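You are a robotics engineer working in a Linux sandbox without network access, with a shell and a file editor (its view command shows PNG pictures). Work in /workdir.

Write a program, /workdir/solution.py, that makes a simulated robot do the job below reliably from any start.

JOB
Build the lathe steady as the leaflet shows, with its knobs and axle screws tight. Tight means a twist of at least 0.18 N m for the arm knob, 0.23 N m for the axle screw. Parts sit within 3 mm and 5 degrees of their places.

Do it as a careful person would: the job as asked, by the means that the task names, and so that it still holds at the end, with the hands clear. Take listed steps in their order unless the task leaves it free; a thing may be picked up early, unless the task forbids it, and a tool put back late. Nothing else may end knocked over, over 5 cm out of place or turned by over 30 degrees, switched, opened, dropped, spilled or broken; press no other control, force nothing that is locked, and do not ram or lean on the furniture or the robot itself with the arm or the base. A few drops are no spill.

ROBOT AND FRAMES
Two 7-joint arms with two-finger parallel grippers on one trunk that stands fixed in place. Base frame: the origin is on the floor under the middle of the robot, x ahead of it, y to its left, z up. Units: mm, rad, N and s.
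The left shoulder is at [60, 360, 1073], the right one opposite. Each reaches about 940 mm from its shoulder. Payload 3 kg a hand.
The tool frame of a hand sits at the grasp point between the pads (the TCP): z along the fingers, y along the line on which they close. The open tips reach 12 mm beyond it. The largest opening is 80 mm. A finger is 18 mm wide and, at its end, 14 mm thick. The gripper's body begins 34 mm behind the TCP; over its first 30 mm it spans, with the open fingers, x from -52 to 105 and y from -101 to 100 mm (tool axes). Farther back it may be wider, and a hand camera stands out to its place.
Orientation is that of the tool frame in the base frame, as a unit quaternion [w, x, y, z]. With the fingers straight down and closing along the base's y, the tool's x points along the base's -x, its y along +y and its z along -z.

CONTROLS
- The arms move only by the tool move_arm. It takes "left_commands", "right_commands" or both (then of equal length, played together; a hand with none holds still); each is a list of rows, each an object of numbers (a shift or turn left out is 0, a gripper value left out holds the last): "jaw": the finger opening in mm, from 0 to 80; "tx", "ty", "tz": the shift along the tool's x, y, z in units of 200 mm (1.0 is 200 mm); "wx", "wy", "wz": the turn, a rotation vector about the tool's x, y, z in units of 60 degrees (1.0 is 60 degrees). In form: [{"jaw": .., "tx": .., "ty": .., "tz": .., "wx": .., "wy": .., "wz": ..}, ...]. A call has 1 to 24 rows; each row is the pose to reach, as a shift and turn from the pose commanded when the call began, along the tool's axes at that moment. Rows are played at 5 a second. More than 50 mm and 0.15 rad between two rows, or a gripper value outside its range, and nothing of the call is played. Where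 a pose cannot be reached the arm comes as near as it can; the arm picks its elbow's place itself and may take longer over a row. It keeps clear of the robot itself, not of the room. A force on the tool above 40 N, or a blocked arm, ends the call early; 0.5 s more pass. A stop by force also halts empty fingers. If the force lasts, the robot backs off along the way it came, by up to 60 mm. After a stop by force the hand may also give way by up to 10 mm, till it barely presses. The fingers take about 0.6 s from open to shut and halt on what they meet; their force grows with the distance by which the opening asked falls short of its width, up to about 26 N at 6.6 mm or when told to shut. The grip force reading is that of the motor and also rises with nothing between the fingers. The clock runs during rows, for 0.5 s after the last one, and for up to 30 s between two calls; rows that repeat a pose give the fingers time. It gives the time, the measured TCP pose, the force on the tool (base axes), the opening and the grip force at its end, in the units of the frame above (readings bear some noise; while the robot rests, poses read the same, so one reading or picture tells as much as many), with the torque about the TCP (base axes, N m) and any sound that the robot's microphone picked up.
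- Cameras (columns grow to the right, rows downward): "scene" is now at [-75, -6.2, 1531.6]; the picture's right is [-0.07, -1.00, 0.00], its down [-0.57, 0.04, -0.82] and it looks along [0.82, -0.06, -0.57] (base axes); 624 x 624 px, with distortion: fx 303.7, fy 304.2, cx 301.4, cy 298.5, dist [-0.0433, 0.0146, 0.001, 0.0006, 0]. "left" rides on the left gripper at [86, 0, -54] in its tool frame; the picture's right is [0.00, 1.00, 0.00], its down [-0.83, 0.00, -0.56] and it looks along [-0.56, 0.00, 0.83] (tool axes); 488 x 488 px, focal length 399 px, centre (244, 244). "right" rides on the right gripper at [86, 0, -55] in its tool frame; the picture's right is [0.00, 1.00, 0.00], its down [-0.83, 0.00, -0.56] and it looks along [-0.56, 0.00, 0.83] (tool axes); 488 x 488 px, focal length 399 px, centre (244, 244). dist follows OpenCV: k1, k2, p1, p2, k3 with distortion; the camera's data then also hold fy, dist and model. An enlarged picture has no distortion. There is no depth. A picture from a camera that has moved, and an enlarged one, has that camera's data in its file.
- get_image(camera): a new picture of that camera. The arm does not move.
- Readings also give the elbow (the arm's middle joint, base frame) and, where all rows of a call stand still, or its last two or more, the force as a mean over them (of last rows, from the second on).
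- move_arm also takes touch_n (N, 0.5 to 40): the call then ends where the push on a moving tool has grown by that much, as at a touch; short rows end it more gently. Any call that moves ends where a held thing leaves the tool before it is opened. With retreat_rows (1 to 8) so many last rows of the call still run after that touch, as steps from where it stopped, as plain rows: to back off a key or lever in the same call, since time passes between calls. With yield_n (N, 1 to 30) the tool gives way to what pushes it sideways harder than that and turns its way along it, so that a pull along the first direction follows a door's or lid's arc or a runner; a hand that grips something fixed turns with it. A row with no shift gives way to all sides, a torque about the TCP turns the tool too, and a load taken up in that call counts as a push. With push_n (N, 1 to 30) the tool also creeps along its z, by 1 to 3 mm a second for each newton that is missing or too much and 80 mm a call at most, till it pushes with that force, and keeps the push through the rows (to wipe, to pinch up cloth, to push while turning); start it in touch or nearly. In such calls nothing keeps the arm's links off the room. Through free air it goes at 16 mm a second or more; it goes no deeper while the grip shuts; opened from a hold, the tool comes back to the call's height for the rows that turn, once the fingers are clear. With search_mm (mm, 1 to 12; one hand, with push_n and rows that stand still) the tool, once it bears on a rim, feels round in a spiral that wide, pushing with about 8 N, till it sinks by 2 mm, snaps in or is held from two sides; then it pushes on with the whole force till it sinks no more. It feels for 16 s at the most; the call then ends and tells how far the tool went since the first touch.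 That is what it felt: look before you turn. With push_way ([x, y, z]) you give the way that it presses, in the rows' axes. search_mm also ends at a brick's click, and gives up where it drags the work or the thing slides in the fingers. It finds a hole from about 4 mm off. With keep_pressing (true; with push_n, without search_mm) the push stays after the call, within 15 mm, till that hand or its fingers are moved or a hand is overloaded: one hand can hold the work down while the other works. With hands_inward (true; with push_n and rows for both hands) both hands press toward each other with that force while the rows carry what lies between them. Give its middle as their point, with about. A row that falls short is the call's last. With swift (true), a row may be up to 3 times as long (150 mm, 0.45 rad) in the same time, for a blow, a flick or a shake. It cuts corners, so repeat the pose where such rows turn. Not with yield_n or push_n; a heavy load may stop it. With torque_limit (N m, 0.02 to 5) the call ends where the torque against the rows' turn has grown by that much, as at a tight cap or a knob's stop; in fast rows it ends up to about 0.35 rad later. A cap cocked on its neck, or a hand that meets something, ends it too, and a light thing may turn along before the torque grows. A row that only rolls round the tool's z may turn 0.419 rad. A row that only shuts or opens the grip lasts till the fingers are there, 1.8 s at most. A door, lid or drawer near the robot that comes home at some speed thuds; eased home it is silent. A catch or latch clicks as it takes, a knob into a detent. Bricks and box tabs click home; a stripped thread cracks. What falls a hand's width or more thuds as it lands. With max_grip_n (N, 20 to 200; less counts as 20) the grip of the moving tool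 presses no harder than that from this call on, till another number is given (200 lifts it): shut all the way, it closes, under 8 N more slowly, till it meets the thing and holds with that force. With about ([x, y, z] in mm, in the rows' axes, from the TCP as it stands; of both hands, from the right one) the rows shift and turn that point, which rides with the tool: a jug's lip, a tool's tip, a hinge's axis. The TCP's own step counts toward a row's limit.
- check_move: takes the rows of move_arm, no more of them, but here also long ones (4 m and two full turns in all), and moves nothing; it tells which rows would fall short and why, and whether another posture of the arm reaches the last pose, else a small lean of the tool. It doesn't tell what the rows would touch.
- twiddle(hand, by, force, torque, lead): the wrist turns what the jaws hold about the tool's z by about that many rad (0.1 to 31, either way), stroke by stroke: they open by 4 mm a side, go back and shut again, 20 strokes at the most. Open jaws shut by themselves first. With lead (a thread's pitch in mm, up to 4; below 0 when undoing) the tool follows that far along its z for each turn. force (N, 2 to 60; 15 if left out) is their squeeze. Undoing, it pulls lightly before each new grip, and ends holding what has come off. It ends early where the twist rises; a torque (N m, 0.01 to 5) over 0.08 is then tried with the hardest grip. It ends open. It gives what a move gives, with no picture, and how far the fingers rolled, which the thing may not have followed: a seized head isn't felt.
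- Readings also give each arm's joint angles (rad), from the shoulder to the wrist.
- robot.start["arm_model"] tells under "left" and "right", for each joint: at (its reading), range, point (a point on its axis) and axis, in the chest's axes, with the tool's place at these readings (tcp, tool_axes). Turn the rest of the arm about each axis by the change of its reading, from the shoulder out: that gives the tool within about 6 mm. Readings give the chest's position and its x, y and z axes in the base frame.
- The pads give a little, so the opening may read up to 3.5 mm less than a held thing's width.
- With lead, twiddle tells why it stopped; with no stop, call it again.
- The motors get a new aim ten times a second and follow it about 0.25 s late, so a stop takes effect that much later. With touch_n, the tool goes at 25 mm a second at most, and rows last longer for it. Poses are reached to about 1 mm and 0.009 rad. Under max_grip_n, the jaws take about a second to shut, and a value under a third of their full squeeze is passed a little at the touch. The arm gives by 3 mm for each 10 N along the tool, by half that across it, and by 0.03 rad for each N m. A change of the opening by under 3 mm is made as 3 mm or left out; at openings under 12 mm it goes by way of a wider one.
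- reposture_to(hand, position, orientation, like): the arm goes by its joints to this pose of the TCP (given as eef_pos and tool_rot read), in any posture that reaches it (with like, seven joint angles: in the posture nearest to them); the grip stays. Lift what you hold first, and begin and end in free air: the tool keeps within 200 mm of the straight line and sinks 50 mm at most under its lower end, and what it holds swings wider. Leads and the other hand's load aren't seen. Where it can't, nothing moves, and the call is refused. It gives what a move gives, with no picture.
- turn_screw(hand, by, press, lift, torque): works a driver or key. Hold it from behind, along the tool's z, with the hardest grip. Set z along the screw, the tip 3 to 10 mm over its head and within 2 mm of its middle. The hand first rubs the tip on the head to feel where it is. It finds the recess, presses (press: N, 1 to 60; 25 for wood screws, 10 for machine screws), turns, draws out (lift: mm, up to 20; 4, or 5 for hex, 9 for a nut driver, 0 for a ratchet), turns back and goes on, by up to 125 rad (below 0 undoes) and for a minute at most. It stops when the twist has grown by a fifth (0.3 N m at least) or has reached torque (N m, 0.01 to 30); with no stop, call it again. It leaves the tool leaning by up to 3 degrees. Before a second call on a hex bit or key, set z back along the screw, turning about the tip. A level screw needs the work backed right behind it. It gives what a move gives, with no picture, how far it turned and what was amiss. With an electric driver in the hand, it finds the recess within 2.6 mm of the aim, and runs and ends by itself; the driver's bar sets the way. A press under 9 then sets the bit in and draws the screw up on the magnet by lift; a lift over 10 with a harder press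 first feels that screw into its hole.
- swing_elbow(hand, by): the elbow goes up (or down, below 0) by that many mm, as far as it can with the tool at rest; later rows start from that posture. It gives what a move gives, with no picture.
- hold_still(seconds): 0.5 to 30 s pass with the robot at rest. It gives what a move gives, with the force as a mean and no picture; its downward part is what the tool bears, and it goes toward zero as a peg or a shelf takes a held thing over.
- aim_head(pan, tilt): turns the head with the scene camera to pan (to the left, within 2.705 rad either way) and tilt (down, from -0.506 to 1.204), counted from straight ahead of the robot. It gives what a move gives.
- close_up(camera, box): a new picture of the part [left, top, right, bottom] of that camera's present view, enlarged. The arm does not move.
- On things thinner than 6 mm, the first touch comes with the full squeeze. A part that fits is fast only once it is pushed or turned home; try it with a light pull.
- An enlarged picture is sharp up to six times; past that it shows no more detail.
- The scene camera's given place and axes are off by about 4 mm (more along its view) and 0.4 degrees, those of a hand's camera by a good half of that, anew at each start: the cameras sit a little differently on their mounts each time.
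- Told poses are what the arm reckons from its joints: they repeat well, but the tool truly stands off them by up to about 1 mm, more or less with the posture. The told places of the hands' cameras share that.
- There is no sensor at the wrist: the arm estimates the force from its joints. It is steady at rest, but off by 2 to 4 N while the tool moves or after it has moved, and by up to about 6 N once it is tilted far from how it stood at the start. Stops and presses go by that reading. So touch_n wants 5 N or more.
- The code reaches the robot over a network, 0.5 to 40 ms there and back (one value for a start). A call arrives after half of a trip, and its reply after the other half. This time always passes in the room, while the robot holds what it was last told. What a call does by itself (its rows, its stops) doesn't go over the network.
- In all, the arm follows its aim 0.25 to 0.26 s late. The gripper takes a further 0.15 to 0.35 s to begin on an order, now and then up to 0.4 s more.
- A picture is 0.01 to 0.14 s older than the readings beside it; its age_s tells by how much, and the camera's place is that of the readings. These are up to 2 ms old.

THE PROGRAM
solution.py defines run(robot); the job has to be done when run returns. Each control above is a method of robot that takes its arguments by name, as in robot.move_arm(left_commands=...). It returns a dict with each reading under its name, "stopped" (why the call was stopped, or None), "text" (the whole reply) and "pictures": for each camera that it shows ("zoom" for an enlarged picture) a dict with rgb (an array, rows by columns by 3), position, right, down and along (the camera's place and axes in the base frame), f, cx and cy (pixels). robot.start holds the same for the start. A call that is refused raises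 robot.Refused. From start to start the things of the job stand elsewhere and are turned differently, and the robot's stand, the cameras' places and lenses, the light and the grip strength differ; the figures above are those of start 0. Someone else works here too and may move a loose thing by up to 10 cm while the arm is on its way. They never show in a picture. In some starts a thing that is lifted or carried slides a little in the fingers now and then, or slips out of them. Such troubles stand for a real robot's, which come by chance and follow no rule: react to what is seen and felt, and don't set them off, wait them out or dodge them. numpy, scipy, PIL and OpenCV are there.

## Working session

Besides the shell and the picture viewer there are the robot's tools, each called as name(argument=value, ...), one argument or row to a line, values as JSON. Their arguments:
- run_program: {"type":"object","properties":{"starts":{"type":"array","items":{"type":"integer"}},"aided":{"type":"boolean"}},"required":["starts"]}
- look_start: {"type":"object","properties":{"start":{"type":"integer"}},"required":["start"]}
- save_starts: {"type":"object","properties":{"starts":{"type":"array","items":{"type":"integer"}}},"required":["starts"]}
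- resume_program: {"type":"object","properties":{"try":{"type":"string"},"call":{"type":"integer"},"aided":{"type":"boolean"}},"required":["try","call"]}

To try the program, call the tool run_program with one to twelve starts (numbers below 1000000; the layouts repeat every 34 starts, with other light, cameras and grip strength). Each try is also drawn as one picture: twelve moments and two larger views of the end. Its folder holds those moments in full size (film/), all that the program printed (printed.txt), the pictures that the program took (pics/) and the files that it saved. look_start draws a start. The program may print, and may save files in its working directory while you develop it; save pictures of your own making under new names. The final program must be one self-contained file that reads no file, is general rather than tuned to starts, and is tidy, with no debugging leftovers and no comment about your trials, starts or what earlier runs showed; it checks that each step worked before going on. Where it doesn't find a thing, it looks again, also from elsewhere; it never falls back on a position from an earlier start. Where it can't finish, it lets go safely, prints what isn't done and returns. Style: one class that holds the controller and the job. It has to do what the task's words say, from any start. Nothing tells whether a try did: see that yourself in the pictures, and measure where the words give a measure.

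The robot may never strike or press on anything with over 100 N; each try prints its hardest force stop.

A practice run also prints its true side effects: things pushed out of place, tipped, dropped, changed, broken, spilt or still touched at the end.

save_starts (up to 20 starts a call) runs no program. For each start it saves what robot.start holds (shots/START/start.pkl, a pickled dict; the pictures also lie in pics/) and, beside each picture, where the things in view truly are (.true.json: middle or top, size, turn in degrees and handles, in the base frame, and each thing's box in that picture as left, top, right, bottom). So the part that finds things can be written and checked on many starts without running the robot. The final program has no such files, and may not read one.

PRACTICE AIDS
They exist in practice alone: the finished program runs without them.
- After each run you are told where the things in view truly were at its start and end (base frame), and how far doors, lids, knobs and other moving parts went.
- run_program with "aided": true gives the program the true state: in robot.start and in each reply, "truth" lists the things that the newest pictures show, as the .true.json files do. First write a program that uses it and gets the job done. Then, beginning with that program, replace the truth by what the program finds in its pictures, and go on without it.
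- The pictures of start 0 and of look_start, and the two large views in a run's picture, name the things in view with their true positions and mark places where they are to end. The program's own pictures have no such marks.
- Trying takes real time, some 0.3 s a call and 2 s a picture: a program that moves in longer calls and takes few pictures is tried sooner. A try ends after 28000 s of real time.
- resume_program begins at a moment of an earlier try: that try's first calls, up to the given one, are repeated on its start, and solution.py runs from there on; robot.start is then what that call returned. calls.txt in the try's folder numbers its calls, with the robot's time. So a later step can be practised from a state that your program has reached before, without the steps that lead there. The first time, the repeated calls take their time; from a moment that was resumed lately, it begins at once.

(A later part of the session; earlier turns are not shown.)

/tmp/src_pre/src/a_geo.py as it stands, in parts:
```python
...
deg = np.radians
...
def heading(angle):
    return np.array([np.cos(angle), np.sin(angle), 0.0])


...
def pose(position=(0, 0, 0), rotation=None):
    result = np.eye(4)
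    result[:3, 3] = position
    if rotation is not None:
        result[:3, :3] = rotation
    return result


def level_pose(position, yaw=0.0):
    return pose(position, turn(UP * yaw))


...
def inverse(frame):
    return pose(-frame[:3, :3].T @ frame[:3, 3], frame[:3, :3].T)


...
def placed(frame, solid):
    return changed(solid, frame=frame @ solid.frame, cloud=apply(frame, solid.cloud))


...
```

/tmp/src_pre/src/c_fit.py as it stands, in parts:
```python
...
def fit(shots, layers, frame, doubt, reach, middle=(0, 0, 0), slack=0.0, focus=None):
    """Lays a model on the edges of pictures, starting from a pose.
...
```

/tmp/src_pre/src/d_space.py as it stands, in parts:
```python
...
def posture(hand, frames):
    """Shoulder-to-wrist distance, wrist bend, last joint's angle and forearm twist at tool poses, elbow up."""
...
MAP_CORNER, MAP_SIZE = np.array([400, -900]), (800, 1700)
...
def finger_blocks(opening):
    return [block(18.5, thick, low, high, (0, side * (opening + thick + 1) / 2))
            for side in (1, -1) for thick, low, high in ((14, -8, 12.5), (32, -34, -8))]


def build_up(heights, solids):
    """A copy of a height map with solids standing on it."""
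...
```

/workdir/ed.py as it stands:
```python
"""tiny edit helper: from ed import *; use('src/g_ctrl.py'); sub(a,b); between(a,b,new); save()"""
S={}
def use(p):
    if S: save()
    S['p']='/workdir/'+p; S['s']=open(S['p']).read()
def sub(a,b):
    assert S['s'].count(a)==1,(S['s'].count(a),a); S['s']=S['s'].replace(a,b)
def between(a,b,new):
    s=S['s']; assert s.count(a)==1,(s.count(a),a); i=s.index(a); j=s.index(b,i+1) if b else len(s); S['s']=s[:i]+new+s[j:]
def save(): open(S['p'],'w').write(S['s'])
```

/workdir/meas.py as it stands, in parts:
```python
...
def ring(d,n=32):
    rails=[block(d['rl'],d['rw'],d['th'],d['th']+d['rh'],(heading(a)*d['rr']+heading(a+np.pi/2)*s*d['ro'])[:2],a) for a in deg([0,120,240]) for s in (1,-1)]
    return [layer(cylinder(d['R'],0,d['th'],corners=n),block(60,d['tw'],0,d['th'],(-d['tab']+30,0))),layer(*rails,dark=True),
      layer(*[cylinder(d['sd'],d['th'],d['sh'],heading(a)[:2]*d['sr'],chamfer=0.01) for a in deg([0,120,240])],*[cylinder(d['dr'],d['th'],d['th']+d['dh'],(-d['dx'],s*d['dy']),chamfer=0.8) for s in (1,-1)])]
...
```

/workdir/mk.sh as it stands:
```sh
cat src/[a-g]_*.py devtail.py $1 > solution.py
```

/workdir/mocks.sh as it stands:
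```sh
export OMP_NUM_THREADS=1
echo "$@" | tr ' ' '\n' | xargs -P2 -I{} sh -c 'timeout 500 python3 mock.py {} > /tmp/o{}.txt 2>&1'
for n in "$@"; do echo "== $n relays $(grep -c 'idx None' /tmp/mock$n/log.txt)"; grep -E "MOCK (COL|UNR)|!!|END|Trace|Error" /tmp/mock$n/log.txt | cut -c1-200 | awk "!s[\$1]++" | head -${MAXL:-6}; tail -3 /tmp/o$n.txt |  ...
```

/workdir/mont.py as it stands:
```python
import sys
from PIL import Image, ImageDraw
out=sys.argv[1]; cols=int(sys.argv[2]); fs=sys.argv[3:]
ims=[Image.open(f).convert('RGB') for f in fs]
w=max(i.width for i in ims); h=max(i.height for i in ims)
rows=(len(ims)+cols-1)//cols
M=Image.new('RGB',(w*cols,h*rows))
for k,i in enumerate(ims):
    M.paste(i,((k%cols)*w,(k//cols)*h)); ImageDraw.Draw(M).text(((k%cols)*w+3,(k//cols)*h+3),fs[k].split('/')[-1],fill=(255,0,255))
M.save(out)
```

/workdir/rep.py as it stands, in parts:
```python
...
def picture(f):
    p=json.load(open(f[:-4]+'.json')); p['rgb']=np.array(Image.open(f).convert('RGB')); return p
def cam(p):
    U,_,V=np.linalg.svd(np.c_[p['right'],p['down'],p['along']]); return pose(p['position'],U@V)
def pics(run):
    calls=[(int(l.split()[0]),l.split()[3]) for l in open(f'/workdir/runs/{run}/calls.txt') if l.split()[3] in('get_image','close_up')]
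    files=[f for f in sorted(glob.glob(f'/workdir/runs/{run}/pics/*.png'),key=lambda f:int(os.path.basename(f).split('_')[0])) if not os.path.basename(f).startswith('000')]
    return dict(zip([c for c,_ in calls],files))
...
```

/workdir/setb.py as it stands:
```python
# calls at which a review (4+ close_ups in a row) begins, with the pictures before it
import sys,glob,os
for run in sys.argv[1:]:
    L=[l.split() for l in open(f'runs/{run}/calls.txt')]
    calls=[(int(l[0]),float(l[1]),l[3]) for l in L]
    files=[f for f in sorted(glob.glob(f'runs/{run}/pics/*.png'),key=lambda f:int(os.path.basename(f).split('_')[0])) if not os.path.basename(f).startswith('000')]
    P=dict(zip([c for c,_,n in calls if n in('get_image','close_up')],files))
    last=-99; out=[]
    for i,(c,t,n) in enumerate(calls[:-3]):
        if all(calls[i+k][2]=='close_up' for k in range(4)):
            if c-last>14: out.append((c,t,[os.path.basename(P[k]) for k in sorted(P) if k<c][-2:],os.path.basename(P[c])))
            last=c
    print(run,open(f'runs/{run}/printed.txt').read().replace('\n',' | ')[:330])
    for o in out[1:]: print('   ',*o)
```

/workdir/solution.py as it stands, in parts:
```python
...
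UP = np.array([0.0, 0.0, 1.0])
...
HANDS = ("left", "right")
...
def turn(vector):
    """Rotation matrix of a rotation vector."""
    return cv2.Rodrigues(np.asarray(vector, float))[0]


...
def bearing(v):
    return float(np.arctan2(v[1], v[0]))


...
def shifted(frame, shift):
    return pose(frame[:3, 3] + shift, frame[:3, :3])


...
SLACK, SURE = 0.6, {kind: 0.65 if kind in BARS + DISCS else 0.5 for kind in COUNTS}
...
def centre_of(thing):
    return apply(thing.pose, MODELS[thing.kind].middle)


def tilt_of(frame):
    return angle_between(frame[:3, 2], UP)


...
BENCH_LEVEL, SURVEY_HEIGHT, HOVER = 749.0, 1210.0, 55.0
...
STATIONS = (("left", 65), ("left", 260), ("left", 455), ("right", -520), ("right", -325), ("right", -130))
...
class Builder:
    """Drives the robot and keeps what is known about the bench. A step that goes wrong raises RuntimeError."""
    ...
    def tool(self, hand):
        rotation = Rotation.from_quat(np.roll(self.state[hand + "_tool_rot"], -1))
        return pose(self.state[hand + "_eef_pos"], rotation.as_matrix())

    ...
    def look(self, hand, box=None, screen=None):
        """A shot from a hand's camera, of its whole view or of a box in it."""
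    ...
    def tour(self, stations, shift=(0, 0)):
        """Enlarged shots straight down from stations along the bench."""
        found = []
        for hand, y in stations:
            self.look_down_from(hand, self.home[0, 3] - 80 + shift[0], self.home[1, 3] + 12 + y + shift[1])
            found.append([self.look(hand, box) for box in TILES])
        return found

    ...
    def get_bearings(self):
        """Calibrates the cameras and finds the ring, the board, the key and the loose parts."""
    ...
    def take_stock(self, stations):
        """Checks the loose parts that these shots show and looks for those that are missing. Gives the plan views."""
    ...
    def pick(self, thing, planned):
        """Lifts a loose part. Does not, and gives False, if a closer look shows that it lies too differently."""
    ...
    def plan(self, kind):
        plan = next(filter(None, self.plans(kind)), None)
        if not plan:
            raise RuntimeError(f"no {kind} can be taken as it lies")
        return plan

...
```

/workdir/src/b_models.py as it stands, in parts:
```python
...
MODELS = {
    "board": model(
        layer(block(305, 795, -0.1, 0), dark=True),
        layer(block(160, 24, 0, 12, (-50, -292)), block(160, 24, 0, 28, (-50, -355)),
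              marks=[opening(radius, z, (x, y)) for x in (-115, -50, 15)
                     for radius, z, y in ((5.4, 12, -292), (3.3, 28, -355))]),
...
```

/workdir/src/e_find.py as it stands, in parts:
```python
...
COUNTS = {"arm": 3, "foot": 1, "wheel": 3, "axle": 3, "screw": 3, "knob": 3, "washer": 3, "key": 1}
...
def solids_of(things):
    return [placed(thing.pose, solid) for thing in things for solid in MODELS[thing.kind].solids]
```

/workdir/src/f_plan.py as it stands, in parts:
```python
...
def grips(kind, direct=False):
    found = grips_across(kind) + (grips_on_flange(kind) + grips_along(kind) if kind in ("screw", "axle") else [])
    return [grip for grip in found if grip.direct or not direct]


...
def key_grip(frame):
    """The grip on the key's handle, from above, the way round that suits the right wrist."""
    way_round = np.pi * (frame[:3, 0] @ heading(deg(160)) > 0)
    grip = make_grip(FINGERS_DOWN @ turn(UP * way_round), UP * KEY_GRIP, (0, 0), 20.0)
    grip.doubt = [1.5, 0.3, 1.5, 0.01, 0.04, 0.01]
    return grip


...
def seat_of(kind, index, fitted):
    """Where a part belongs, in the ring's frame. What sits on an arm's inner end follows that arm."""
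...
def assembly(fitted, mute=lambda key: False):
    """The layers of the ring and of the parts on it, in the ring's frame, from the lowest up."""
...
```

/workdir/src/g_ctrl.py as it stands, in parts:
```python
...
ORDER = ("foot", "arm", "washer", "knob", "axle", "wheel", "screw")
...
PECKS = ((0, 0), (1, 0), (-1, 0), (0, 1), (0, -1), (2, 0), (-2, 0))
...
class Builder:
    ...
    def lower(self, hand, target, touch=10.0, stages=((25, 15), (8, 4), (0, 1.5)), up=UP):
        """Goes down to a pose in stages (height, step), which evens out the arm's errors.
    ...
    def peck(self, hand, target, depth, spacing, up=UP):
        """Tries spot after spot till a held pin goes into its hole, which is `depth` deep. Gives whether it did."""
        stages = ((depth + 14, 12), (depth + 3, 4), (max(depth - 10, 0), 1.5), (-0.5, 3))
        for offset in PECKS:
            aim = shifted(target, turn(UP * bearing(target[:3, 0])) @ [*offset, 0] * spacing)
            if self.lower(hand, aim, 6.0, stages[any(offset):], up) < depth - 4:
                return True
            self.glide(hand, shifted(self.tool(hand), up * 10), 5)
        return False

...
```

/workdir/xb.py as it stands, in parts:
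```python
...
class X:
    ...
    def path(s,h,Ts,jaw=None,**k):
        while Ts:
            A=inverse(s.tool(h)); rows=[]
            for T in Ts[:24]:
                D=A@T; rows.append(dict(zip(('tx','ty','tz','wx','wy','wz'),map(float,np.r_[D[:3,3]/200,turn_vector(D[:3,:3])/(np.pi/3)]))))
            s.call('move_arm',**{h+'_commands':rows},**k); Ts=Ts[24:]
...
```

```bash
cd /workdir; cat > /tmp/k2.py <<'EOF'
exec(open('/workdir/rep.py').read())
print(sorted({round(35.5-max(g.rise,4.5),1) for g in grips('screw',True)}))
fitted={}
for kind in ORDER:
    for i in range(COUNTS[kind]): fitted[kind,i]=seat_of(kind,i,fitted)
MOUNT=pose([86,0,-54.5],np.array([[0,1,0],[-.829,0,-.559],[-.559,0,.829]]).T)
for run,mid,yaw in [('039_start90210',(710,-49),-69),('039_start4711',(714,-40),-66),('039_start32',(712,-43),-66),('038_start30',(724,-117),-69)]:
    P=pics(run); L=[l.split() for l in open(f'runs/{run}/calls.txt')]
    ts=[int(l[0]) for l in L if l[3]=='turn_screw']
    c0=np.array(mid)+12.5*heading(deg(yaw))[:2]; ring=level_pose(np.r_[c0,749],deg(yaw)); out=[]
    for c in [c for c in P if ts[0]-6<c<ts[-1]+4 and 'right' in P[c]]:
        p=picture(P[c]); T=cam(p)@inverse(MOUNT); im=p['rgb'].astype(np.float32)
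        part=key_grip(level_pose([0,0,0],np.pi/2)).part
        bl=finger_blocks(20)+[placed(part,s) for s in MODELS['key'].solids]
        shot=Bag(frame=cam(p),image=im,size=np.array(im.shape[1::-1]),f=p['f'],centre=np.array([p['cx'],p['cy']])-.5,tool=T,jaw=20,blinds=[placed(T,s) for s in bl],screen=build_up(np.full(MAP_SIZE,749,np.float32),solids_of([Bag(kind='ring',pose=ring)]+[Bag(kind=k,pose=ring@f) for (k,_),f in fitted.items()])))
        f=Bag(pose=ring)
        for r in (6,4): f=fit([shot],assembly(fitted),f.pose,[3,3,3,0.01,0.01,0.03],r)
        out.append('%d:%.2f(%s)'%(c,f.match,(f.pose-ring)[:3,3].round(0).astype(int)))
    print(run,' '.join(out))
EOF
python3 /tmp/k2.py; python3 setb.py 039_start90210 039_start4711
```

```text
[np.float64(5.5), np.float64(5.6), np.float64(5.7), np.float64(5.8), np.float64(5.9), np.float64(6.0), np.float64(6.3), np.float64(6.4), np.float64(6.5), np.float64(6.6), np.float64(6.8), np.float64(6.9), np.float64(7.0), np.float64(7.3), np.float64(7.4), np.float64(7.5), np.float64(7.6), np.float64(7.8), np.float64(8.0), np.float64(8.3), np.float64(8.4), np.float64(8.5), np.float64(8.6), np.float64(8.7), 9.0]
039_start90210 1000:0.80([ 1 -2 -2]) 1006:0.78([ 1 -2 -2]) 1009:0.81([ 2 -2 -2]) 1015:0.80([ 1 -1 -2]) 1020:0.80([ 1 -1 -2]) 1025:0.82([ 1 -1 -2]) 1031:0.81([ 2 -2 -2]) 1037:0.81([ 1 -1 -2]) 1042:0.81([ 1 -1 -2]) 1047:0.80([ 1 -1 -2]) 1053:0.83([ 1 -1 -3]) 1059:0.90([ 1 -2 -2]) 1062:0.80([ 2 -2 -2]) 1068:0.81([ 1 -1 -2]) 1071:0.79([ 1 -2 -2]) 1077:0.82([ 1  0 -3])
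039_start4711 894:0.79([-2 -2  3]) 900:0.76([-1  0  2]) 903:0.83([-2 -3  2]) 909:0.85([-3 -1  2]) 912:0.79([-2 -3  2]) 918:0.81([-2 -2  2]) 921:0.78([-2 -3  2]) 927:0.81([-2 -1  2])
039_start32 866:0.86([ 0  1 -3]) 872:0.85([-1  1 -3]) 875:0.82([ 0  1 -3]) 881:0.87([ 0  1 -3]) 884:0.81([ 0  1 -3]) 890:0.82([ 0  1 -3])
038_start30 885:0.82([ 1 -3  0]) 891:0.77([-2 -1  0]) 894:0.84([ 1 -3  0]) 900:0.83([ 1 -2  0]) 903:0.81([ 3 -2  0]) 909:0.75([1 4 0]) 912:0.82([ 3 -2  0]) 918:0.78([ 0 -1  0])
039_start90210 Setback: the arm is not where it was | Setback: the ring is not where it was | Setback: the screw is not in the fingers | Setback: the key would not go into its block | Setback: the key would not go into its block | The lathe steady is built. | 
    109 195.0 ['121_left.png', '124_left.png'] 131_zoom.png
    562 1053.6 ['602_right.png', '605_zoom.png'] 615_zoom.png
    798 1489.2 ['845_right.png', '847_right.png'] 857_zoom.png
    1212 2492.3 ['1270_right.png', '1277_right.png'] 1281_zoom.png
039_start4711 Setback: the foot is not where it was | Setback: the screw is not where it was | The lathe steady is built. | 
    76 127.7 ['087_left.png', '089_left.png'] 093_zoom.png
    789 1430.9 ['833_zoom.png', '840_right.png'] 849_zoom.png
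```

```bash
cd /workdir; cat > /tmp/e.py <<'EOF'
from ed import *
use('src/g_ctrl.py')
sub("""        for offset in PECKS:
            aim = shifted(target, turn(UP * bearing(target[:3, 0])) @ [*offset, 0] * spacing)
            if self.lower(hand, aim, 6.0, stages[any(offset):], up) < depth - 4:
""","""        inside = depth - max(4, depth / 5)  # the arm gives a little when the pin only bears on the rim
        for offset in PECKS:
            aim = shifted(target, turn(UP * bearing(target[:3, 0])) @ [*offset, 0] * spacing)
            if self.lower(hand, aim, 6.0, stages[any(offset):], up) < inside:
""")
save()
EOF
PYTHONPATH=. python3 /tmp/e.py; ./mk.sh; ./mocks.sh 1005 1012; cat src/[a-g]_*.py > solution.py; diff final_v1.py solution.py; grep -cE '.{121,}' solution.py; python3 -c "import solution; print('ok')"; cp solution.py final_v2.py
```

```text
== 1005 relays 11
 811 1400.7 END undone [] real 79 cpu 76
== 1012 relays 7
 768 1351.4 END undone [] real 72 cpu 72
2056a2057
>         inside = depth - max(4, depth / 5)  # the arm gives a little when the pin only bears on the rim
2059c2060
<             if self.lower(hand, aim, 6.0, stages[any(offset):], up) < depth - 4:
---
>             if self.lower(hand, aim, 6.0, stages[any(offset):], up) < inside:
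0
ok
```

run_program(
  starts=[1234,5555,31342,800],
)

```text
start 1234: the program ran to its end; ended at 1723 s after 872 calls; force stops 0; side effects: none; picture: runs/040_start1234/film.png
truly, at the start (base frame, mm): steady ring middle [755.0, -50.0, 772.0], turned -90.0 degrees; steady foot middle [815.0, 275.0, 764.0], turned -90.0 degrees; slotted arm middle [626.0, 255.0, 755.0], turned -107.0 degrees; clamp washer middle [606.0, 64.0, 753.0], turned -98.0 degrees; brass axle middle [747.0, -496.0, 755.0], turned 18.0 degrees; steady wheel middle [593.0, -271.0, 755.0], turned -95.0 degrees; slotted arm middle [695.0, 275.0, 755.0], turned -90.0 degrees; clamp washer middle [636.0, 118.0, 753.0], turned 139.0 degrees; brass axle middle [776.0, -478.0, 748.0], turned -177.0 degrees; steady wheel middle [827.0, -460.0, 755.0], turned 72.0 degrees; slotted arm middle [774.0, 336.0, 755.0], turned 89.0 degrees; clamp washer middle [914.0, 173.0, 751.0], turned 77.0 degrees; brass axle middle [664.0, -312.0, 764.0], turned 179.0 degrees; steady wheel middle [703.0, -444.0, 758.0], turned -19.0 degrees; arm knob middle [873.0, 341.0, 760.0], turned -99.0 degrees; axle screw middle [634.0, -466.0, 750.0], turned -115.0 degrees
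truly, at the end (base frame, mm): steady ring middle [713.0, -42.0, 772.0], turned -66.0 degrees; steady foot middle [664.0, 70.0, 782.0], turned 24.0 degrees; slotted arm middle [753.0, -131.0, 773.0], turned -66.0 degrees; clamp washer middle [779.0, 31.0, 783.0], turned -69.0 degrees; steady wheel middle [743.0, -18.0, 793.0], turned 34.0 degrees; slotted arm middle [633.0, -43.0, 773.0], turned 174.0 degrees; clamp washer middle [760.0, -148.0, 783.0], turned 64.0 degrees; brass axle middle [678.0, -48.0, 788.0], turned -6.0 degrees; steady wheel middle [678.0, -48.0, 793.0], turned -142.0 degrees; slotted arm middle [770.0, 18.0, 773.0], turned 53.0 degrees; brass axle middle [743.0, -18.0, 788.0], turned -158.0 degrees; steady wheel middle [735.0, -91.0, 793.0], turned -66.0 degrees; arm knob middle [760.0, -148.0, 799.0], turned 85.0 degrees; arm knob middle [615.0, -42.0, 799.0], turned 85.0 degrees; arm knob middle [779.0, 31.0, 799.0], turned 23.0 degrees; tee handle hex key middle [863.0, -341.0, 810.0], turned -90.0 degrees
The lathe steady is built.

start 5555: the program ran to its end; ended at 1673 s after 868 calls; force stops 0; side effects: none; picture: runs/040_start5555/film.png
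truly, at the start (base frame, mm): steady ring middle [755.0, -50.0, 772.0], turned -90.0 degrees; steady foot middle [815.0, 275.0, 764.0], turned -90.0 degrees; slotted arm middle [603.0, 227.0, 755.0], turned 119.0 degrees; clamp washer middle [640.0, 138.0, 753.0], turned 80.0 degrees; brass axle middle [670.0, -490.0, 755.0], turned 10.0 degrees; steady wheel middle [609.0, -477.0, 749.0], turned 39.0 degrees; slotted arm middle [730.0, 263.0, 755.0], turned -112.0 degrees; clamp washer middle [595.0, 21.0, 751.0], turned 119.0 degrees; brass axle middle [805.0, -284.0, 764.0], turned 73.0 degrees; steady wheel middle [702.0, -440.0, 758.0], turned -14.0 degrees; slotted arm middle [726.0, 392.0, 746.0], turned -3.0 degrees; clamp washer middle [755.0, 165.0, 753.0], turned -90.0 degrees; brass axle middle [796.0, -431.0, 764.0], turned -126.0 degrees; steady wheel middle [636.0, -270.0, 758.0], turned -14.0 degrees; arm knob middle [877.0, 310.0, 760.0], turned -90.0 degrees; axle screw middle [592.0, -388.0, 750.0], turned -157.0 degrees
truly, at the end (base frame, mm): steady ring middle [712.0, -45.0, 772.0], turned -65.0 degrees; steady foot middle [661.0, 66.0, 782.0], turned 25.0 degrees; slotted arm middle [753.0, -134.0, 773.0], turned -65.0 degrees; clamp washer middle [761.0, -150.0, 783.0], turned 30.0 degrees; steady wheel middle [676.0, -53.0, 793.0], turned 34.0 degrees; slotted arm middle [631.0, -49.0, 773.0], turned 175.0 degrees; steady wheel middle [735.0, -93.0, 793.0], turned -59.0 degrees; slotted arm middle [767.0, 15.0, 773.0], turned 55.0 degrees; steady wheel middle [742.0, -22.0, 793.0], turned 15.0 degrees; arm knob middle [777.0, 29.0, 799.0], turned 150.0 degrees; arm knob middle [760.0, -151.0, 799.0], turned 89.0 degrees; arm knob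 middle [613.0, -47.0, 799.0], turned -90.0 degrees; tee handle hex key middle [864.0, -340.0, 810.0], turned -90.0 degrees; buffing cloth middle [778.0, -609.0, 759.0], its own corners [[666.0, -633.0, 741.0], [773.0, -630.0, 741.0], [901.0, -531.0, 741.0], [759.0, -664.0, 762.0]], 20% lying open
The lathe steady is built.

start 31342: the program ran to its end; ended at 1949 s after 989 calls; force stops 1, the hardest at 40 N; side effects: none; picture: runs/040_start31342/film.png
truly, at the start (base frame, mm): steady ring middle [755.0, -50.0, 772.0], turned -90.0 degrees; steady foot middle [815.0, 275.0, 764.0], turned -90.0 degrees; slotted arm middle [635.0, 275.0, 755.0], turned -90.0 degrees; clamp washer middle [631.0, 148.0, 753.0], turned 101.0 degrees; brass axle middle [643.0, -485.0, 755.0], turned -23.0 degrees; steady wheel middle [604.0, -269.0, 758.0], turned -58.0 degrees; slotted arm middle [695.0, 275.0, 755.0], turned -90.0 degrees; clamp washer middle [595.0, 383.0, 744.0], turned -24.0 degrees; brass axle middle [760.0, -378.0, 758.0], turned -4.0 degrees; steady wheel middle [710.0, -294.0, 758.0], turned -3.0 degrees; slotted arm middle [748.0, 227.0, 755.0], turned -79.0 degrees; clamp washer middle [735.0, 133.0, 753.0], turned -119.0 degrees; brass axle middle [634.0, -434.0, 764.0], turned 106.0 degrees; steady wheel middle [789.0, -446.0, 758.0], turned 91.0 degrees; arm knob middle [885.0, 285.0, 760.0], turned -44.0 degrees; axle screw middle [811.0, -396.0, 755.0], turned -93.0 degrees
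truly, at the end (base frame, mm): steady ring middle [714.0, -42.0, 772.0], turned -67.0 degrees; steady foot middle [666.0, 70.0, 782.0], turned 23.0 degrees; slotted arm middle [753.0, -134.0, 773.0], turned -67.0 degrees; clamp washer middle [759.0, -149.0, 783.0], turned 172.0 degrees; brass axle middle [735.0, -92.0, 788.0], turned 6.0 degrees; steady wheel middle [677.0, -49.0, 793.0], turned -38.0 degrees; slotted arm middle [632.0, -43.0, 773.0], turned 173.0 degrees; clamp washer middle [616.0, -42.0, 783.0], turned -77.0 degrees; brass axle middle [677.0, -49.0, 788.0], turned 169.0 degrees; steady wheel middle [744.0, -20.0, 793.0], turned -22.0 degrees; slotted arm middle [771.0, 16.0, 773.0], turned 53.0 degrees; clamp washer middle [781.0, 29.0, 783.0], turned 143.0 degrees; brass axle middle [744.0, -20.0, 788.0], turned 75.0 degrees; steady wheel middle [735.0, -92.0, 793.0], turned 53.0 degrees; arm knob middle [616.0, -41.0, 799.0], turned 26.0 degrees; arm knob middle [781.0, 29.0, 799.0], turned 84.0 degrees
Setback: the axle did not come away
The lathe steady is built.

start 800: the program ran to its end; ended at 962 s after 535 calls; force stops 0; side effects: none; picture: runs/040_start800/film.png
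truly, at the start (base frame, mm): steady ring middle [755.0, -50.0, 772.0], turned -90.0 degrees; steady foot middle [852.0, 205.0, 764.0], turned 98.0 degrees; slotted arm middle [619.0, 283.0, 755.0], turned 95.0 degrees; clamp washer middle [769.0, 118.0, 753.0], turned 150.0 degrees; brass axle middle [789.0, -362.0, 764.0], turned 114.0 degrees; steady wheel middle [813.0, -459.0, 755.0], turned 106.0 degrees; slotted arm middle [695.0, 275.0, 755.0], turned -90.0 degrees; clamp washer middle [607.0, 136.0, 753.0], turned 157.0 degrees; brass axle middle [601.0, -398.0, 764.0], turned -53.0 degrees; steady wheel middle [689.0, -273.0, 758.0], turned 162.0 degrees; slotted arm middle [755.0, 275.0, 755.0], turned -90.0 degrees; clamp washer middle [919.0, 194.0, 749.0], turned 180.0 degrees; brass axle middle [619.0, -440.0, 764.0], turned 169.0 degrees; steady wheel middle [722.0, -445.0, 758.0], turned 48.0 degrees; arm knob middle [618.0, 382.0, 751.0], turned -62.0 degrees; axle screw middle [620.0, -283.0, 755.0], turned 178.0 degrees
truly, at the end (base frame, mm): steady ring middle [713.0, -43.0, 772.0], turned -66.0 degrees; steady foot middle [663.0, 68.0, 782.0], turned -156.0 degrees; slotted arm middle [754.0, -134.0, 773.0], turned -66.0 degrees; clamp washer middle [779.0, 30.0, 783.0], turned 115.0 degrees; brass axle middle [789.0, -362.0, 764.0], turned 114.0 degrees; steady wheel middle [813.0, -459.0, 755.0], turned 106.0 degrees; slotted arm middle [630.0, -46.0, 773.0], turned 174.0 degrees; clamp washer middle [760.0, -150.0, 783.0], turned -141.0 degrees; brass axle middle [601.0, -398.0, 764.0], turned -53.0 degrees; steady wheel middle [689.0, -273.0, 758.0], turned 162.0 degrees; slotted arm middle [769.0, 16.0, 773.0], turned 53.0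 degrees; clamp washer middle [919.0, 194.0, 749.0], turned 180.0 degrees; brass axle middle [619.0, -440.0, 764.0], turned 168.0 degrees; steady wheel middle [722.0, -445.0, 758.0], turned 48.0 degrees; arm knob middle [618.0, 382.0, 751.0], turned -62.0 degrees; axle screw middle [620.0, -283.0, 755.0], turned 178.0 degrees
Setback: the hand was stopped on its way down to the washer
Setback: the hand was stopped on its way down to the washer
Setback: the hand was stopped on its way down to the washer
Setback: the hand was stopped on its way down to the washer
Setback: the hand was stopped on its way down to the washer
Setback: the hand was stopped on its way down to the washer
Setback: no washer can be taken as it lies
Setback: the hand was stopped on its way down to the washer
Setback: the hand was stopped on its way down to the washer
Setback: the hand was stopped on its way down to the washer
Setback: the hand was stopped on its way down to the washer
Setback: the hand was stopped on its way down to the washer
Setback: the hand was stopped on its way down to the washer
Setback: no washer can be taken as it lies
Giving up: too many setbacks
Not done: washer 3 is not mounted; knob 1 is not mounted; knob 2 is not mounted; knob 3 is not mounted; axle 1 is not mounted; axle 2 is not mounted; axle 3 is not mounted; wheel 1 is not mounted; wheel 2 is not mounted; wheel 3 is not mounted; screw 1 is not mounted; screw 2 is not mounted; screw 3 is not mounted
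```

```bash
cd /workdir; python3 - <<'EOF'
exec(open('/workdir/rep.py').read())
import subprocess
run='040_start800'; P=pics(run)
MOUNT=pose([86,0,-54.5],np.array([[0,1,0],[-.829,0,-.559],[-.559,0,.829]]).T)
L=[l.split() for l in open(f'runs/{run}/calls.txt')]
sel=[]
for c in P:
    if c>200 and 'zoom' not in P[c]:
        p=picture(P[c]); T=cam(p)@inverse(MOUNT)
        if T[0,3]>850:
            print(c,os.path.basename(P[c]),T[:3,3].round(1),'z',T[:3,2].round(2),'y',T[:3,1].round(2),'reach %.0f'%posture('left',shifted(T,-UP*55))[0],[ (l[3][:2],round(float(l[1])-float(L[int(l[0])-2][1]),1)) for l in L[c:c+6]]); sel.append(P[c])
subprocess.run(['python3','mont.py','pics/m.png','3',*sel[:6]])
EOF
grep -n "def table_heights" -A32 src/*.py | cut -d- -f3- | cut -c1-140
```

```text
218 251_left.png [922.5 193.4 818.4] z [ 0.57  0.04 -0.82] y [ 0.07 -1.   -0.  ] reach 716 [('mo', 1.8), ('mo', 1.5), ('mo', 2.2), ('mo', 3.2), ('cl', 0.0), ('cl', 0.1)]
243 278_left.png [918.5 195.6 820.5] z [ 0.47 -0.14 -0.87] y [ 0.02  0.99 -0.15] reach 716 [('mo', 1.8), ('mo', 1.5), ('mo', 1.8), ('mo', 2.1), ('mo', 5.4), ('mo', 1.4)]
270 307_left.png [918.6 195.1 822.1] z [ 0.48 -0.14 -0.87] y [ 0.01  0.99 -0.15] reach 716 [('mo', 1.8), ('mo', 1.6), ('mo', 1.5), ('mo', 2.1), ('mo', 5.6), ('mo', 1.3)]
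298 336_left.png [917.3 193.  820.2] z [ 0.71  0.25 -0.66] y [ 0.33 -0.94  0.  ] reach 712 [('mo', 1.8), ('mo', 1.8), ('mo', 2.1), ('mo', 1.4), ('re', 4.7), ('mo', 5.4)]
327 367_left.png [917.6 193.  821. ] z [ 0.71  0.24 -0.66] y [ 0.32 -0.95  0.  ] reach 712 [('mo', 1.8), ('mo', 1.8), ('mo', 2.1), ('mo', 3.6), ('cl', 0.1), ('cl', 0.0)]
374 417_left.png [922.9 194.4 819.2] z [ 0.57  0.04 -0.82] y [ 0.07 -1.    0.  ] reach 717 [('mo', 1.8), ('mo', 1.5), ('mo', 2.2), ('mo', 3.2), ('cl', 0.0), ('cl', 0.1)]
400 444_left.png [918.8 192.7 819.7] z [ 0.57  0.04 -0.82] y [ 0.08 -1.    0.  ] reach 713 [('mo', 1.8), ('mo', 1.7), ('mo', 2.1), ('mo', 1.4), ('re', 5.2), ('mo', 5.4)]
428 473_left.png [920.3 197.5 820.4] z [ 0.47 -0.14 -0.87] y [ 0.01  0.99 -0.15] reach 718 [('mo', 1.7), ('mo', 1.9), ('mo', 2.1), ('mo', 5.4), ('mo', 1.3), ('cl', 0.1)]
454 500_left.png [919.6 193.5 822.3] z [ 0.47 -0.14 -0.87] y [ 0.01  0.99 -0.16] reach 717 [('mo', 1.8), ('mo', 1.5), ('mo', 1.9), ('mo', 2.1), ('mo', 5.6), ('mo', 1.3)]
483 530_left.png [913.2 190.6 819.4] z [ 0.71  0.25 -0.66] y [ 0.33 -0.94 -0.  ] reach 710 [('mo', 2.1), ('mo', 2.2), ('mo', 1.3), ('re', 5.4), ('mo', 5.4), ('mo', 1.4)]
511 559_left.png [912.3 189.9 819.7] z [ 0.71  0.25 -0.66] y [ 0.33 -0.95  0.  ] reach 709 [('mo', 1.7), ('mo', 1.7), ('mo', 2.1), ('mo', 3.6), ('cl', 0.1), ('cl', 0.0)]
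src/e_find.py:317:def table_heights(board):
    """Height map of the table around the board, with the leaflet that leans behind that and the planks beside it."""
    leaflet = [block(200, 700, 0, 30 + 2.4 * depth, (300 + depth, -30)) for depth in range(0, 130, 5)]
    planks = [block(200, 220, 0, 10, (256, y)) for y in (-561, 561)]
    solids = [block(900, 1350, -50, -BOARD_TOP, (255, 0)), *leaflet, *planks]
    return build_up(np.zeros(MAP_SIZE, np.float32), [placed(board, solid) for solid in solids])


def bench_heights(table, board):
    """Height map of the table with the board on it."""
    solids = [block(310, 800, -BOARD_TOP, 0), *MODELS["board"].solids[1:]]
    return build_up(table, [placed(board, solid) for solid in solids])


def fit_board(shots, frame):
    return fit(shots, MODELS["board"].layers, frame, [8, 8, 0, 0, 0, 0.02], 10, slack=SLACK).pose


def solids_of(things):
    return [placed(thing.pose, solid) for thing in things for solid in MODELS[thing.kind].solids]
```

View /workdir/pics/m.png

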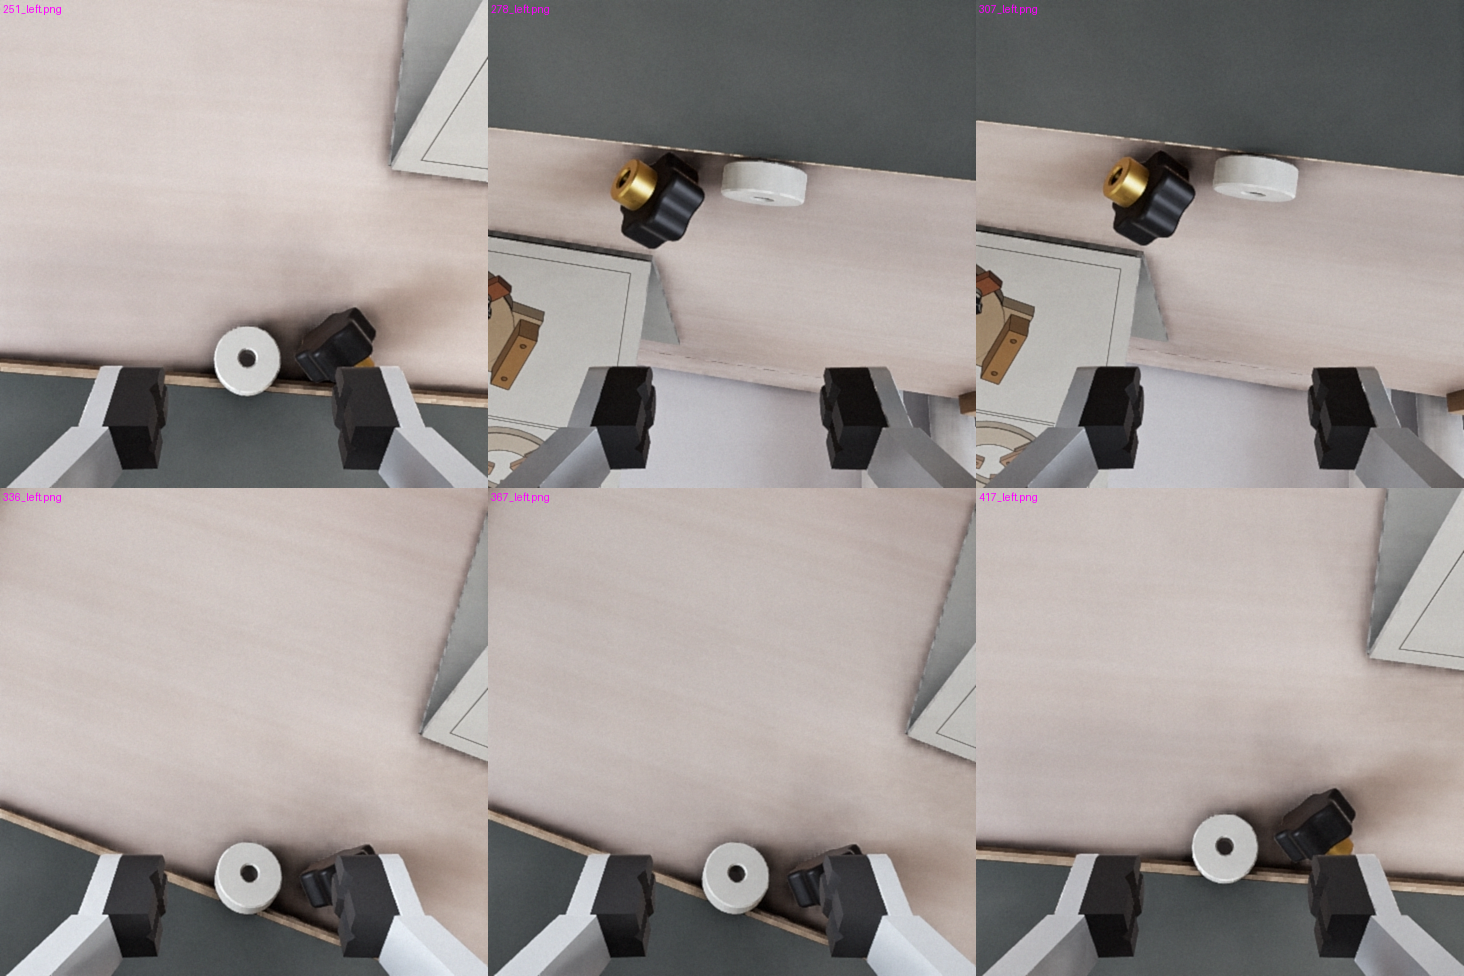

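```bash
cd /workdir; ./mk.sh; cat > /tmp/k3.py <<'EOF'
exec(open('/workdir/rep.py').read())
run='040_start800'; P=pics(run)
MOUNT=pose([86,0,-54.5],np.array([[0,1,0],[-.829,0,-.559],[-.559,0,.829]]).T)
def make():
    b=Builder.__new__(Builder)
    b.cameras={h:Bag(frame=MOUNT,f=399,centre=np.array([243.5,243.5])) for h in HANDS}
    b.bench=np.full(MAP_SIZE,BENCH_LEVEL+130,np.float32); b.table=b.board=b.key=b.held=b.attempt=b.taken=b.unchecked=None
    b.loose,b.fitted,b.snug,b.tight=[],{},set(),set(); b.flops,b.phantoms,b.resets,b.unsure=[],[],[],False
    return b
def shot(b,c,hand):
    p=picture(P[c]); T=cam(p)@inverse(MOUNT)
    b.tool=lambda hand:T; b.jaw=lambda hand:80; b.call=lambda *a,**k:{'pictures':{'zoom':p,'left':p,'right':p}}
    return b.look(hand,[0,0,1,1])
b=make()
zs=[c for c in P if 'zoom' in P[c]][:24]; print(zs)
b.seek_ring=lambda:None; b.calibrate=lambda h:None; b.ring=level_pose([755,-62.5,749],deg(-90))
b.tour=lambda st,shift=None:[[shot(b,c,'left') for c in zs[i:i+4]] for i in range(0,24,4)]
Builder.get_bearings(b)
for t in b.loose: print(t.kind,centre_of(t).round(),'t%d m%.2f'%(np.degrees(tilt_of(t.pose)),t.merit))
print(SURE)
EOF
OMP_NUM_THREADS=1 python3 /tmp/k3.py 2>&1 | tail -40; cp final_v2.py solution.py; ls -d runs/*start{18,52,86,120} 2>/dev/null
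```

```text
[18, 19, 20, 21, 23, 24, 25, 26, 28, 29, 30, 31, 36, 37, 38, 39, 41, 42, 43, 44, 46, 47, 48, 49]
arm [693. 274. 755.] t0 m1.00
arm [754. 273. 755.] t0 m0.93
arm [616. 282. 757.] t6 m0.89
foot [851. 203. 764.] t0 m0.98
wheel [ 811. -458.  756.] t24 m0.88
wheel [ 719. -445.  758.] t0 m0.72
wheel [ 686. -273.  758.] t0 m0.68
axle [ 596. -397.  764.] t0 m0.86
axle [ 787. -363.  764.] t0 m0.76
axle [ 615. -440.  764.] t0 m0.72
screw [ 814. -267.  755.] t80 m0.91
screw [ 616. -284.  755.] t79 m0.85
knob [617. 381. 751.] t0 m0.85
knob [637. 190. 760.] t0 m0.68
washer [768. 116. 754.] t0 m0.98
washer [918. 192. 750.] t25 m0.92
washer [605. 135. 754.] t0 m0.91
screw [ 694. -340.  765.] t86 m0.82
knob [925. 155. 754.] t90 m0.81
{'arm': 0.65, 'foot': 0.65, 'wheel': 0.65, 'axle': 0.5, 'screw': 0.5, 'knob': 0.5, 'washer': 0.65, 'key': 0.5}
runs/026_start18
runs/027_start18
runs/028_start18
```

```bash
cd /workdir; ./mk.sh; cat >> /tmp/k3.py <<'EOF'
b.ring=level_pose([718,-54.4,749],deg(-66))
for kind,n in (('foot',1),('arm',3),('washer',2)):
    for i in range(n): b.fitted[kind,i]=seat_of(kind,i,b.fitted)
b.loose=[t for t in b.loose if t.kind not in('arm','foot') and not (t.kind=='washer' and centre_of(t)[0]<900)]
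def show(p):
    if hasattr(p,'push'): print('push',p.thing.kind,centre_of(p.thing).round()); return
    print(p.thing.kind,centre_of(p.thing).round(),p.index,p.pick.hand,p.pick.tool[:3,3].round(1),p.pick.tool[:3,2].round(2),p.pick.tool[:3,1].round(2),'open',p.pick.opening)
print('with knob'); show(b.plan('washer'))
full=b.loose; b.loose=[t for t in full if not (t.kind=='knob' and centre_of(t)[0]>900)]
print('without'); show(b.plan('washer'))
for c0 in (223,250,277,305):
    cs=[c for c in P if c>=c0 and 'zoom' in P[c]][:12]; print(cs)
EOF
OMP_NUM_THREADS=1 python3 /tmp/k3.py 2>&1 | tail -8; cp final_v2.py solution.py; grep -nE "knob \[" runs/028_start18/log.txt | head -3 | cut -c1-200; awk '$1>49&&$1<245{printf "%s:%s ",$1,substr($4,1,2)}' runs/040_start800/calls.txt
```

```text
with knob
washer [918. 192. 750.] None left [912.5 194.9 764.6] [ 0.68 -0.33 -0.66] [-0.44 -0.9  -0.  ] open 35.0
without
washer [918. 192. 750.] None left [917.  191.8 763.7] [ 0.57  0.04 -0.82] [ 0.07 -1.    0.  ] open 43.0
[223, 224, 225, 226, 228, 229, 230, 231, 236, 237, 238, 239]
[250, 251, 252, 253, 255, 256, 257, 258, 263, 264, 265, 266]
[277, 278, 279, 280, 282, 283, 284, 285, 290, 291, 292, 293]
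[306, 307, 308, 309, 311, 312, 313, 314, 319, 320, 321, 322]
14:  49   64.2      knob [618 382 751] t0 m0.87; [639 191 760] t0 m0.74;
26:  71  127.7      knob [618 382 751] t0 m0.87; [639 191 760] t0 m0.78; [925 157 755] t90 m0.81;
40:  92  163.9      knob [618 382 751] t0 m0.87; [639 191 760] t0 m0.78; [925 157 755] t90 m0.81;
50:mo 51:mo 52:mo 53:ge 54:mo 55:mo 56:mo 57:mo 58:mo 59:mo 60:mo 61:ge 62:mo 63:ge 64:mo 65:mo 66:mo 67:mo 68:mo 69:mo 70:mo 71:ge 72:mo 73:ge 74:mo 75:mo 76:mo 77:mo 78:mo 79:mo 80:cl 81:ge 82:mo 83:mo 84:mo 85:mo 86:mo 87:ge 88:mo 89:ge 90:mo 91:mo 92:mo 93:mo 94:mo 95:mo 96:cl 97:ge 98:mo 99:mo 100:mo 101:mo 102:mo 103:mo 104:mo 105:ge 106:mo 107:ge 108:mo 109:mo 110:mo 111:mo 112:mo 113:mo 114:cl 115:ge 116:mo 117:mo 118:mo 119:mo 120:mo 121:mo 122:ge 123:sw 124:mo 125:ge 126:mo 127:mo 128:mo 129:mo 130:mo 131:mo 132:mo 133:mo 134:cl 135:mo 136:mo 137:mo 138:mo 139:mo 140:mo 141:mo 142:ge 143:mo 144:mo 145:mo 146:mo 147:mo 148:mo 149:cl 150:ge 151:mo 152:mo 153:mo 154:mo 155:mo 156:mo 157:ge 158:mo 159:ge 160:mo 161:mo 162:mo 163:mo 164:mo 165:mo 166:cl 167:ge 168:mo 169:mo 170:mo 171:mo 172:mo 173:ge 174:mo 175:mo 176:ge 177:mo 178:mo 179:mo 180:mo 181:mo 182:mo 183:cl 184:ge 185:mo 186:mo 187:mo 188:mo 189:mo 190:ge 191:mo 192:ge 193:mo 194:mo 195:mo 196:mo 197:cl 198:cl 199:cl 200:cl 201:mo 202:cl 203:cl 204:cl 205:cl 206:mo 207:mo 208:mo 209:mo 210:cl 211:cl 212:cl 213:cl 214:mo 215:mo 216:mo 217:mo 218:ge 219:mo 220:mo 221:mo 222:mo 223:cl 224:cl 225:cl 226:cl 227:mo 228:cl 229:cl 230:cl 231:cl 232:mo 233:mo 234:mo 235:mo 236:cl 237:cl 238:cl 239:cl 240:mo 241:mo 242:mo 243:ge 244:mo 
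```

```bash
cd /workdir; ./mk.sh; cat > /tmp/k4.py <<'EOF'
exec(open('/workdir/rep.py').read())
import sys
run='040_start800'; P=pics(run)
MOUNT=pose([86,0,-54.5],np.array([[0,1,0],[-.829,0,-.559],[-.559,0,.829]]).T)
b=Builder.__new__(Builder)
b.cameras={h:Bag(frame=MOUNT,f=399,centre=np.array([243.5,243.5])) for h in HANDS}
b.bench=np.full(MAP_SIZE,BENCH_LEVEL+130,np.float32); b.table=b.board=b.key=b.held=b.attempt=b.taken=b.unchecked=None
b.loose,b.fitted,b.snug,b.tight=[],{},set(),set(); b.flops,b.phantoms,b.resets,b.unsure=[],[],[],False
Q=sorted(P); S=Bag(T=None,jaw=80)
def call(control,**k):
    p=picture(P[Q.pop(0)]); S.T=cam(p)@inverse(MOUNT); return {'pictures':{'zoom':p,'left':p,'right':p}}
def travel(hand,target,jaw=None): S.jaw=jaw or S.jaw
b.call=call; b.travel=travel; b.tool=lambda h:S.T; b.jaw=lambda h:S.jaw
_id=identify
def identify(kind,shots,centre,rotations,ground):
    t=_id(kind,shots,centre,rotations,ground)
    if kind=='knob': print('    try',centre.round(),'->',centre_of(t).round(),'t%d m%.2f'%(np.degrees(tilt_of(t.pose)),t.merit))
    return t
def show(): print([(t.kind,centre_of(t).round().astype(int).tolist(),'t%d m%.2f'%(np.degrees(tilt_of(t.pose)),t.merit)) for t in b.loose if t.kind in('knob','screw')])
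Builder.get_bearings(b); show()
b.ring=level_pose([718,-54.4,749],deg(-66))
for kind,n in (('foot',1),('arm',3),('washer',2)):
    for i in range(n): b.fitted[kind,i]=seat_of(kind,i,b.fitted)
b.loose=[t for t in b.loose if t.kind not in('arm','foot') and not (t.kind=='washer' and centre_of(t)[0]<900)]
for c0 in (197,223):
    Q[:]=[c for c in sorted(P) if c>=c0]
    b.take_stock(b.tour([STATIONS[0],STATIONS[1],STATIONS[5]])); show()
EOF
OMP_NUM_THREADS=1 python3 /tmp/k4.py 2>&1 | tail -60 | cut -c1-420; cp final_v2.py solution.py
```

```text
    try [617. 382. 752.] -> [619. 382. 752.] t0 m0.86
    try [ 690. -435.  761.] -> [ 700. -436.  764.] t89 m0.41
    try [ 751. -435.  761.] -> [ 751. -432.  761.] t0 m0.19
    try [ 644. -435.  761.] -> [ 630. -436.  764.] t89 m0.36
    try [636. 195. 761.] -> [639. 192. 761.] t0 m0.66
    try [644. 183. 761.] -> [641. 188. 762.] t50 m0.37
    try [940. 160. 752.] -> [932. 154. 755.] t89 m0.36
    try [936. 153. 752.] -> [931. 154. 754.] t53 m0.34
    try [634. 217. 761.] -> [629. 221. 765.] t89 m0.31
    try [708. -37. 761.] -> [705. -37. 768.] t3 m0.00
    try [ 658. -435.  761.] -> [ 658. -435.  761.] t5 m0.00
    try [609. 383. 752.] -> [616. 384. 754.] t47 m0.55
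    try [ 700. -313.  761.] -> [ 697. -320.  760.] t13 m0.00
    try [718. -23. 761.] -> [719. -21. 768.] t16 m0.00
    try [ 676. -435.  761.] -> [ 673. -436.  761.] t9 m0.00
    try [700. -55. 761.] -> [699. -52. 769.] t3 m0.00
    try [ 751. -433.  761.] -> [ 749. -434.  784.] t53 m0.05
    try [ 690. -433.  761.] -> [ 699. -435.  766.] t89 m0.41
    try [ 642. -433.  761.] -> [ 638. -433.  758.] t5 m0.00
    try [936. 164. 752.] -> [926. 157. 755.] t90 m0.81
[('screw', [815, -268, 756], 't80 m0.87'), ('screw', [618, -285, 756], 't79 m0.84'), ('knob', [619, 382, 752], 't0 m0.86'), ('knob', [639, 192, 761], 't0 m0.66'), ('screw', [696, -340, 765], 't87 m0.84'), ('knob', [926, 157, 755], 't90 m0.81')]
[('screw', [815, -268, 756], 't80 m0.90'), ('screw', [618, -285, 756], 't79 m0.86'), ('knob', [619, 382, 752], 't0 m0.91'), ('knob', [639, 191, 761], 't0 m0.69'), ('screw', [696, -340, 765], 't87 m0.85'), ('knob', [926, 157, 755], 't90 m0.83')]
[('screw', [815, -268, 756], 't80 m0.90'), ('screw', [618, -284, 756], 't79 m0.86'), ('knob', [619, 382, 752], 't0 m0.91'), ('knob', [639, 191, 761], 't0 m0.72'), ('screw', [696, -340, 765], 't87 m0.85'), ('knob', [927, 157, 755], 't90 m0.81')]
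```

```bash
cd /workdir; ./mk.sh; python3 - <<'EOF'
s=open('/tmp/k4.py').read()
s=s[:s.index('for c0 in (197,223):')]
s=s.replace("    if kind=='knob': print","    if kind=='knob' and S.jaw==1: print")
s+='''
import pickle; base=[t for t in b.loose if not (t.kind=='knob' and centre_of(t)[0]>900)]
pickle.dump({k:v for k,v in vars(b).items() if not callable(v)},open('/tmp/b800.pkl','wb'))
for c0 in ((197,223,250) if sys.argv[1]=='0' else (277,306,333)):
    b.loose=list(base); Q[:]=[c for c in sorted(P) if c>=c0 and 'zoom' in P[c]]
    b.take_stock(b.tour([STATIONS[0],STATIONS[1],STATIONS[5]])); print(c0,[(centre_of(t).round().astype(int).tolist(),'t%d m%.2f'%(np.degrees(tilt_of(t.pose)),t.merit)) for t in b.loose if t.kind=='knob'])
'''
open('/tmp/k5.py','w').write(s)
EOF
export OMP_NUM_THREADS=1; python3 /tmp/k5.py 0 > /tmp/a.txt 2>&1 & python3 /tmp/k5.py 1 > /tmp/b.txt 2>&1; wait; tail -n 3 /tmp/a.txt /tmp/b.txt | cut -c1-300; cp final_v2.py solution.py
```

```text
==> /tmp/a.txt <==
197 [([619, 382, 752], 't0 m0.91'), ([639, 191, 761], 't0 m0.69'), ([926, 157, 755], 't90 m0.83')]
223 [([619, 382, 752], 't0 m0.91'), ([639, 191, 761], 't0 m0.72'), ([927, 157, 755], 't89 m0.81')]
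250 [([619, 382, 752], 't0 m0.89'), ([639, 191, 761], 't0 m0.72'), ([928, 156, 755], 't90 m0.82')]

==> /tmp/b.txt <==
277 [([619, 382, 752], 't0 m0.91'), ([639, 191, 761], 't0 m0.74'), ([929, 156, 755], 't90 m0.82')]
306 [([619, 382, 752], 't0 m0.90'), ([639, 191, 761], 't0 m0.72'), ([930, 156, 755], 't90 m0.83')]
333 [([619, 382, 752], 't0 m0.89'), ([639, 191, 761], 't0 m0.69'), ([929, 155, 755], 't90 m0.82')]
```

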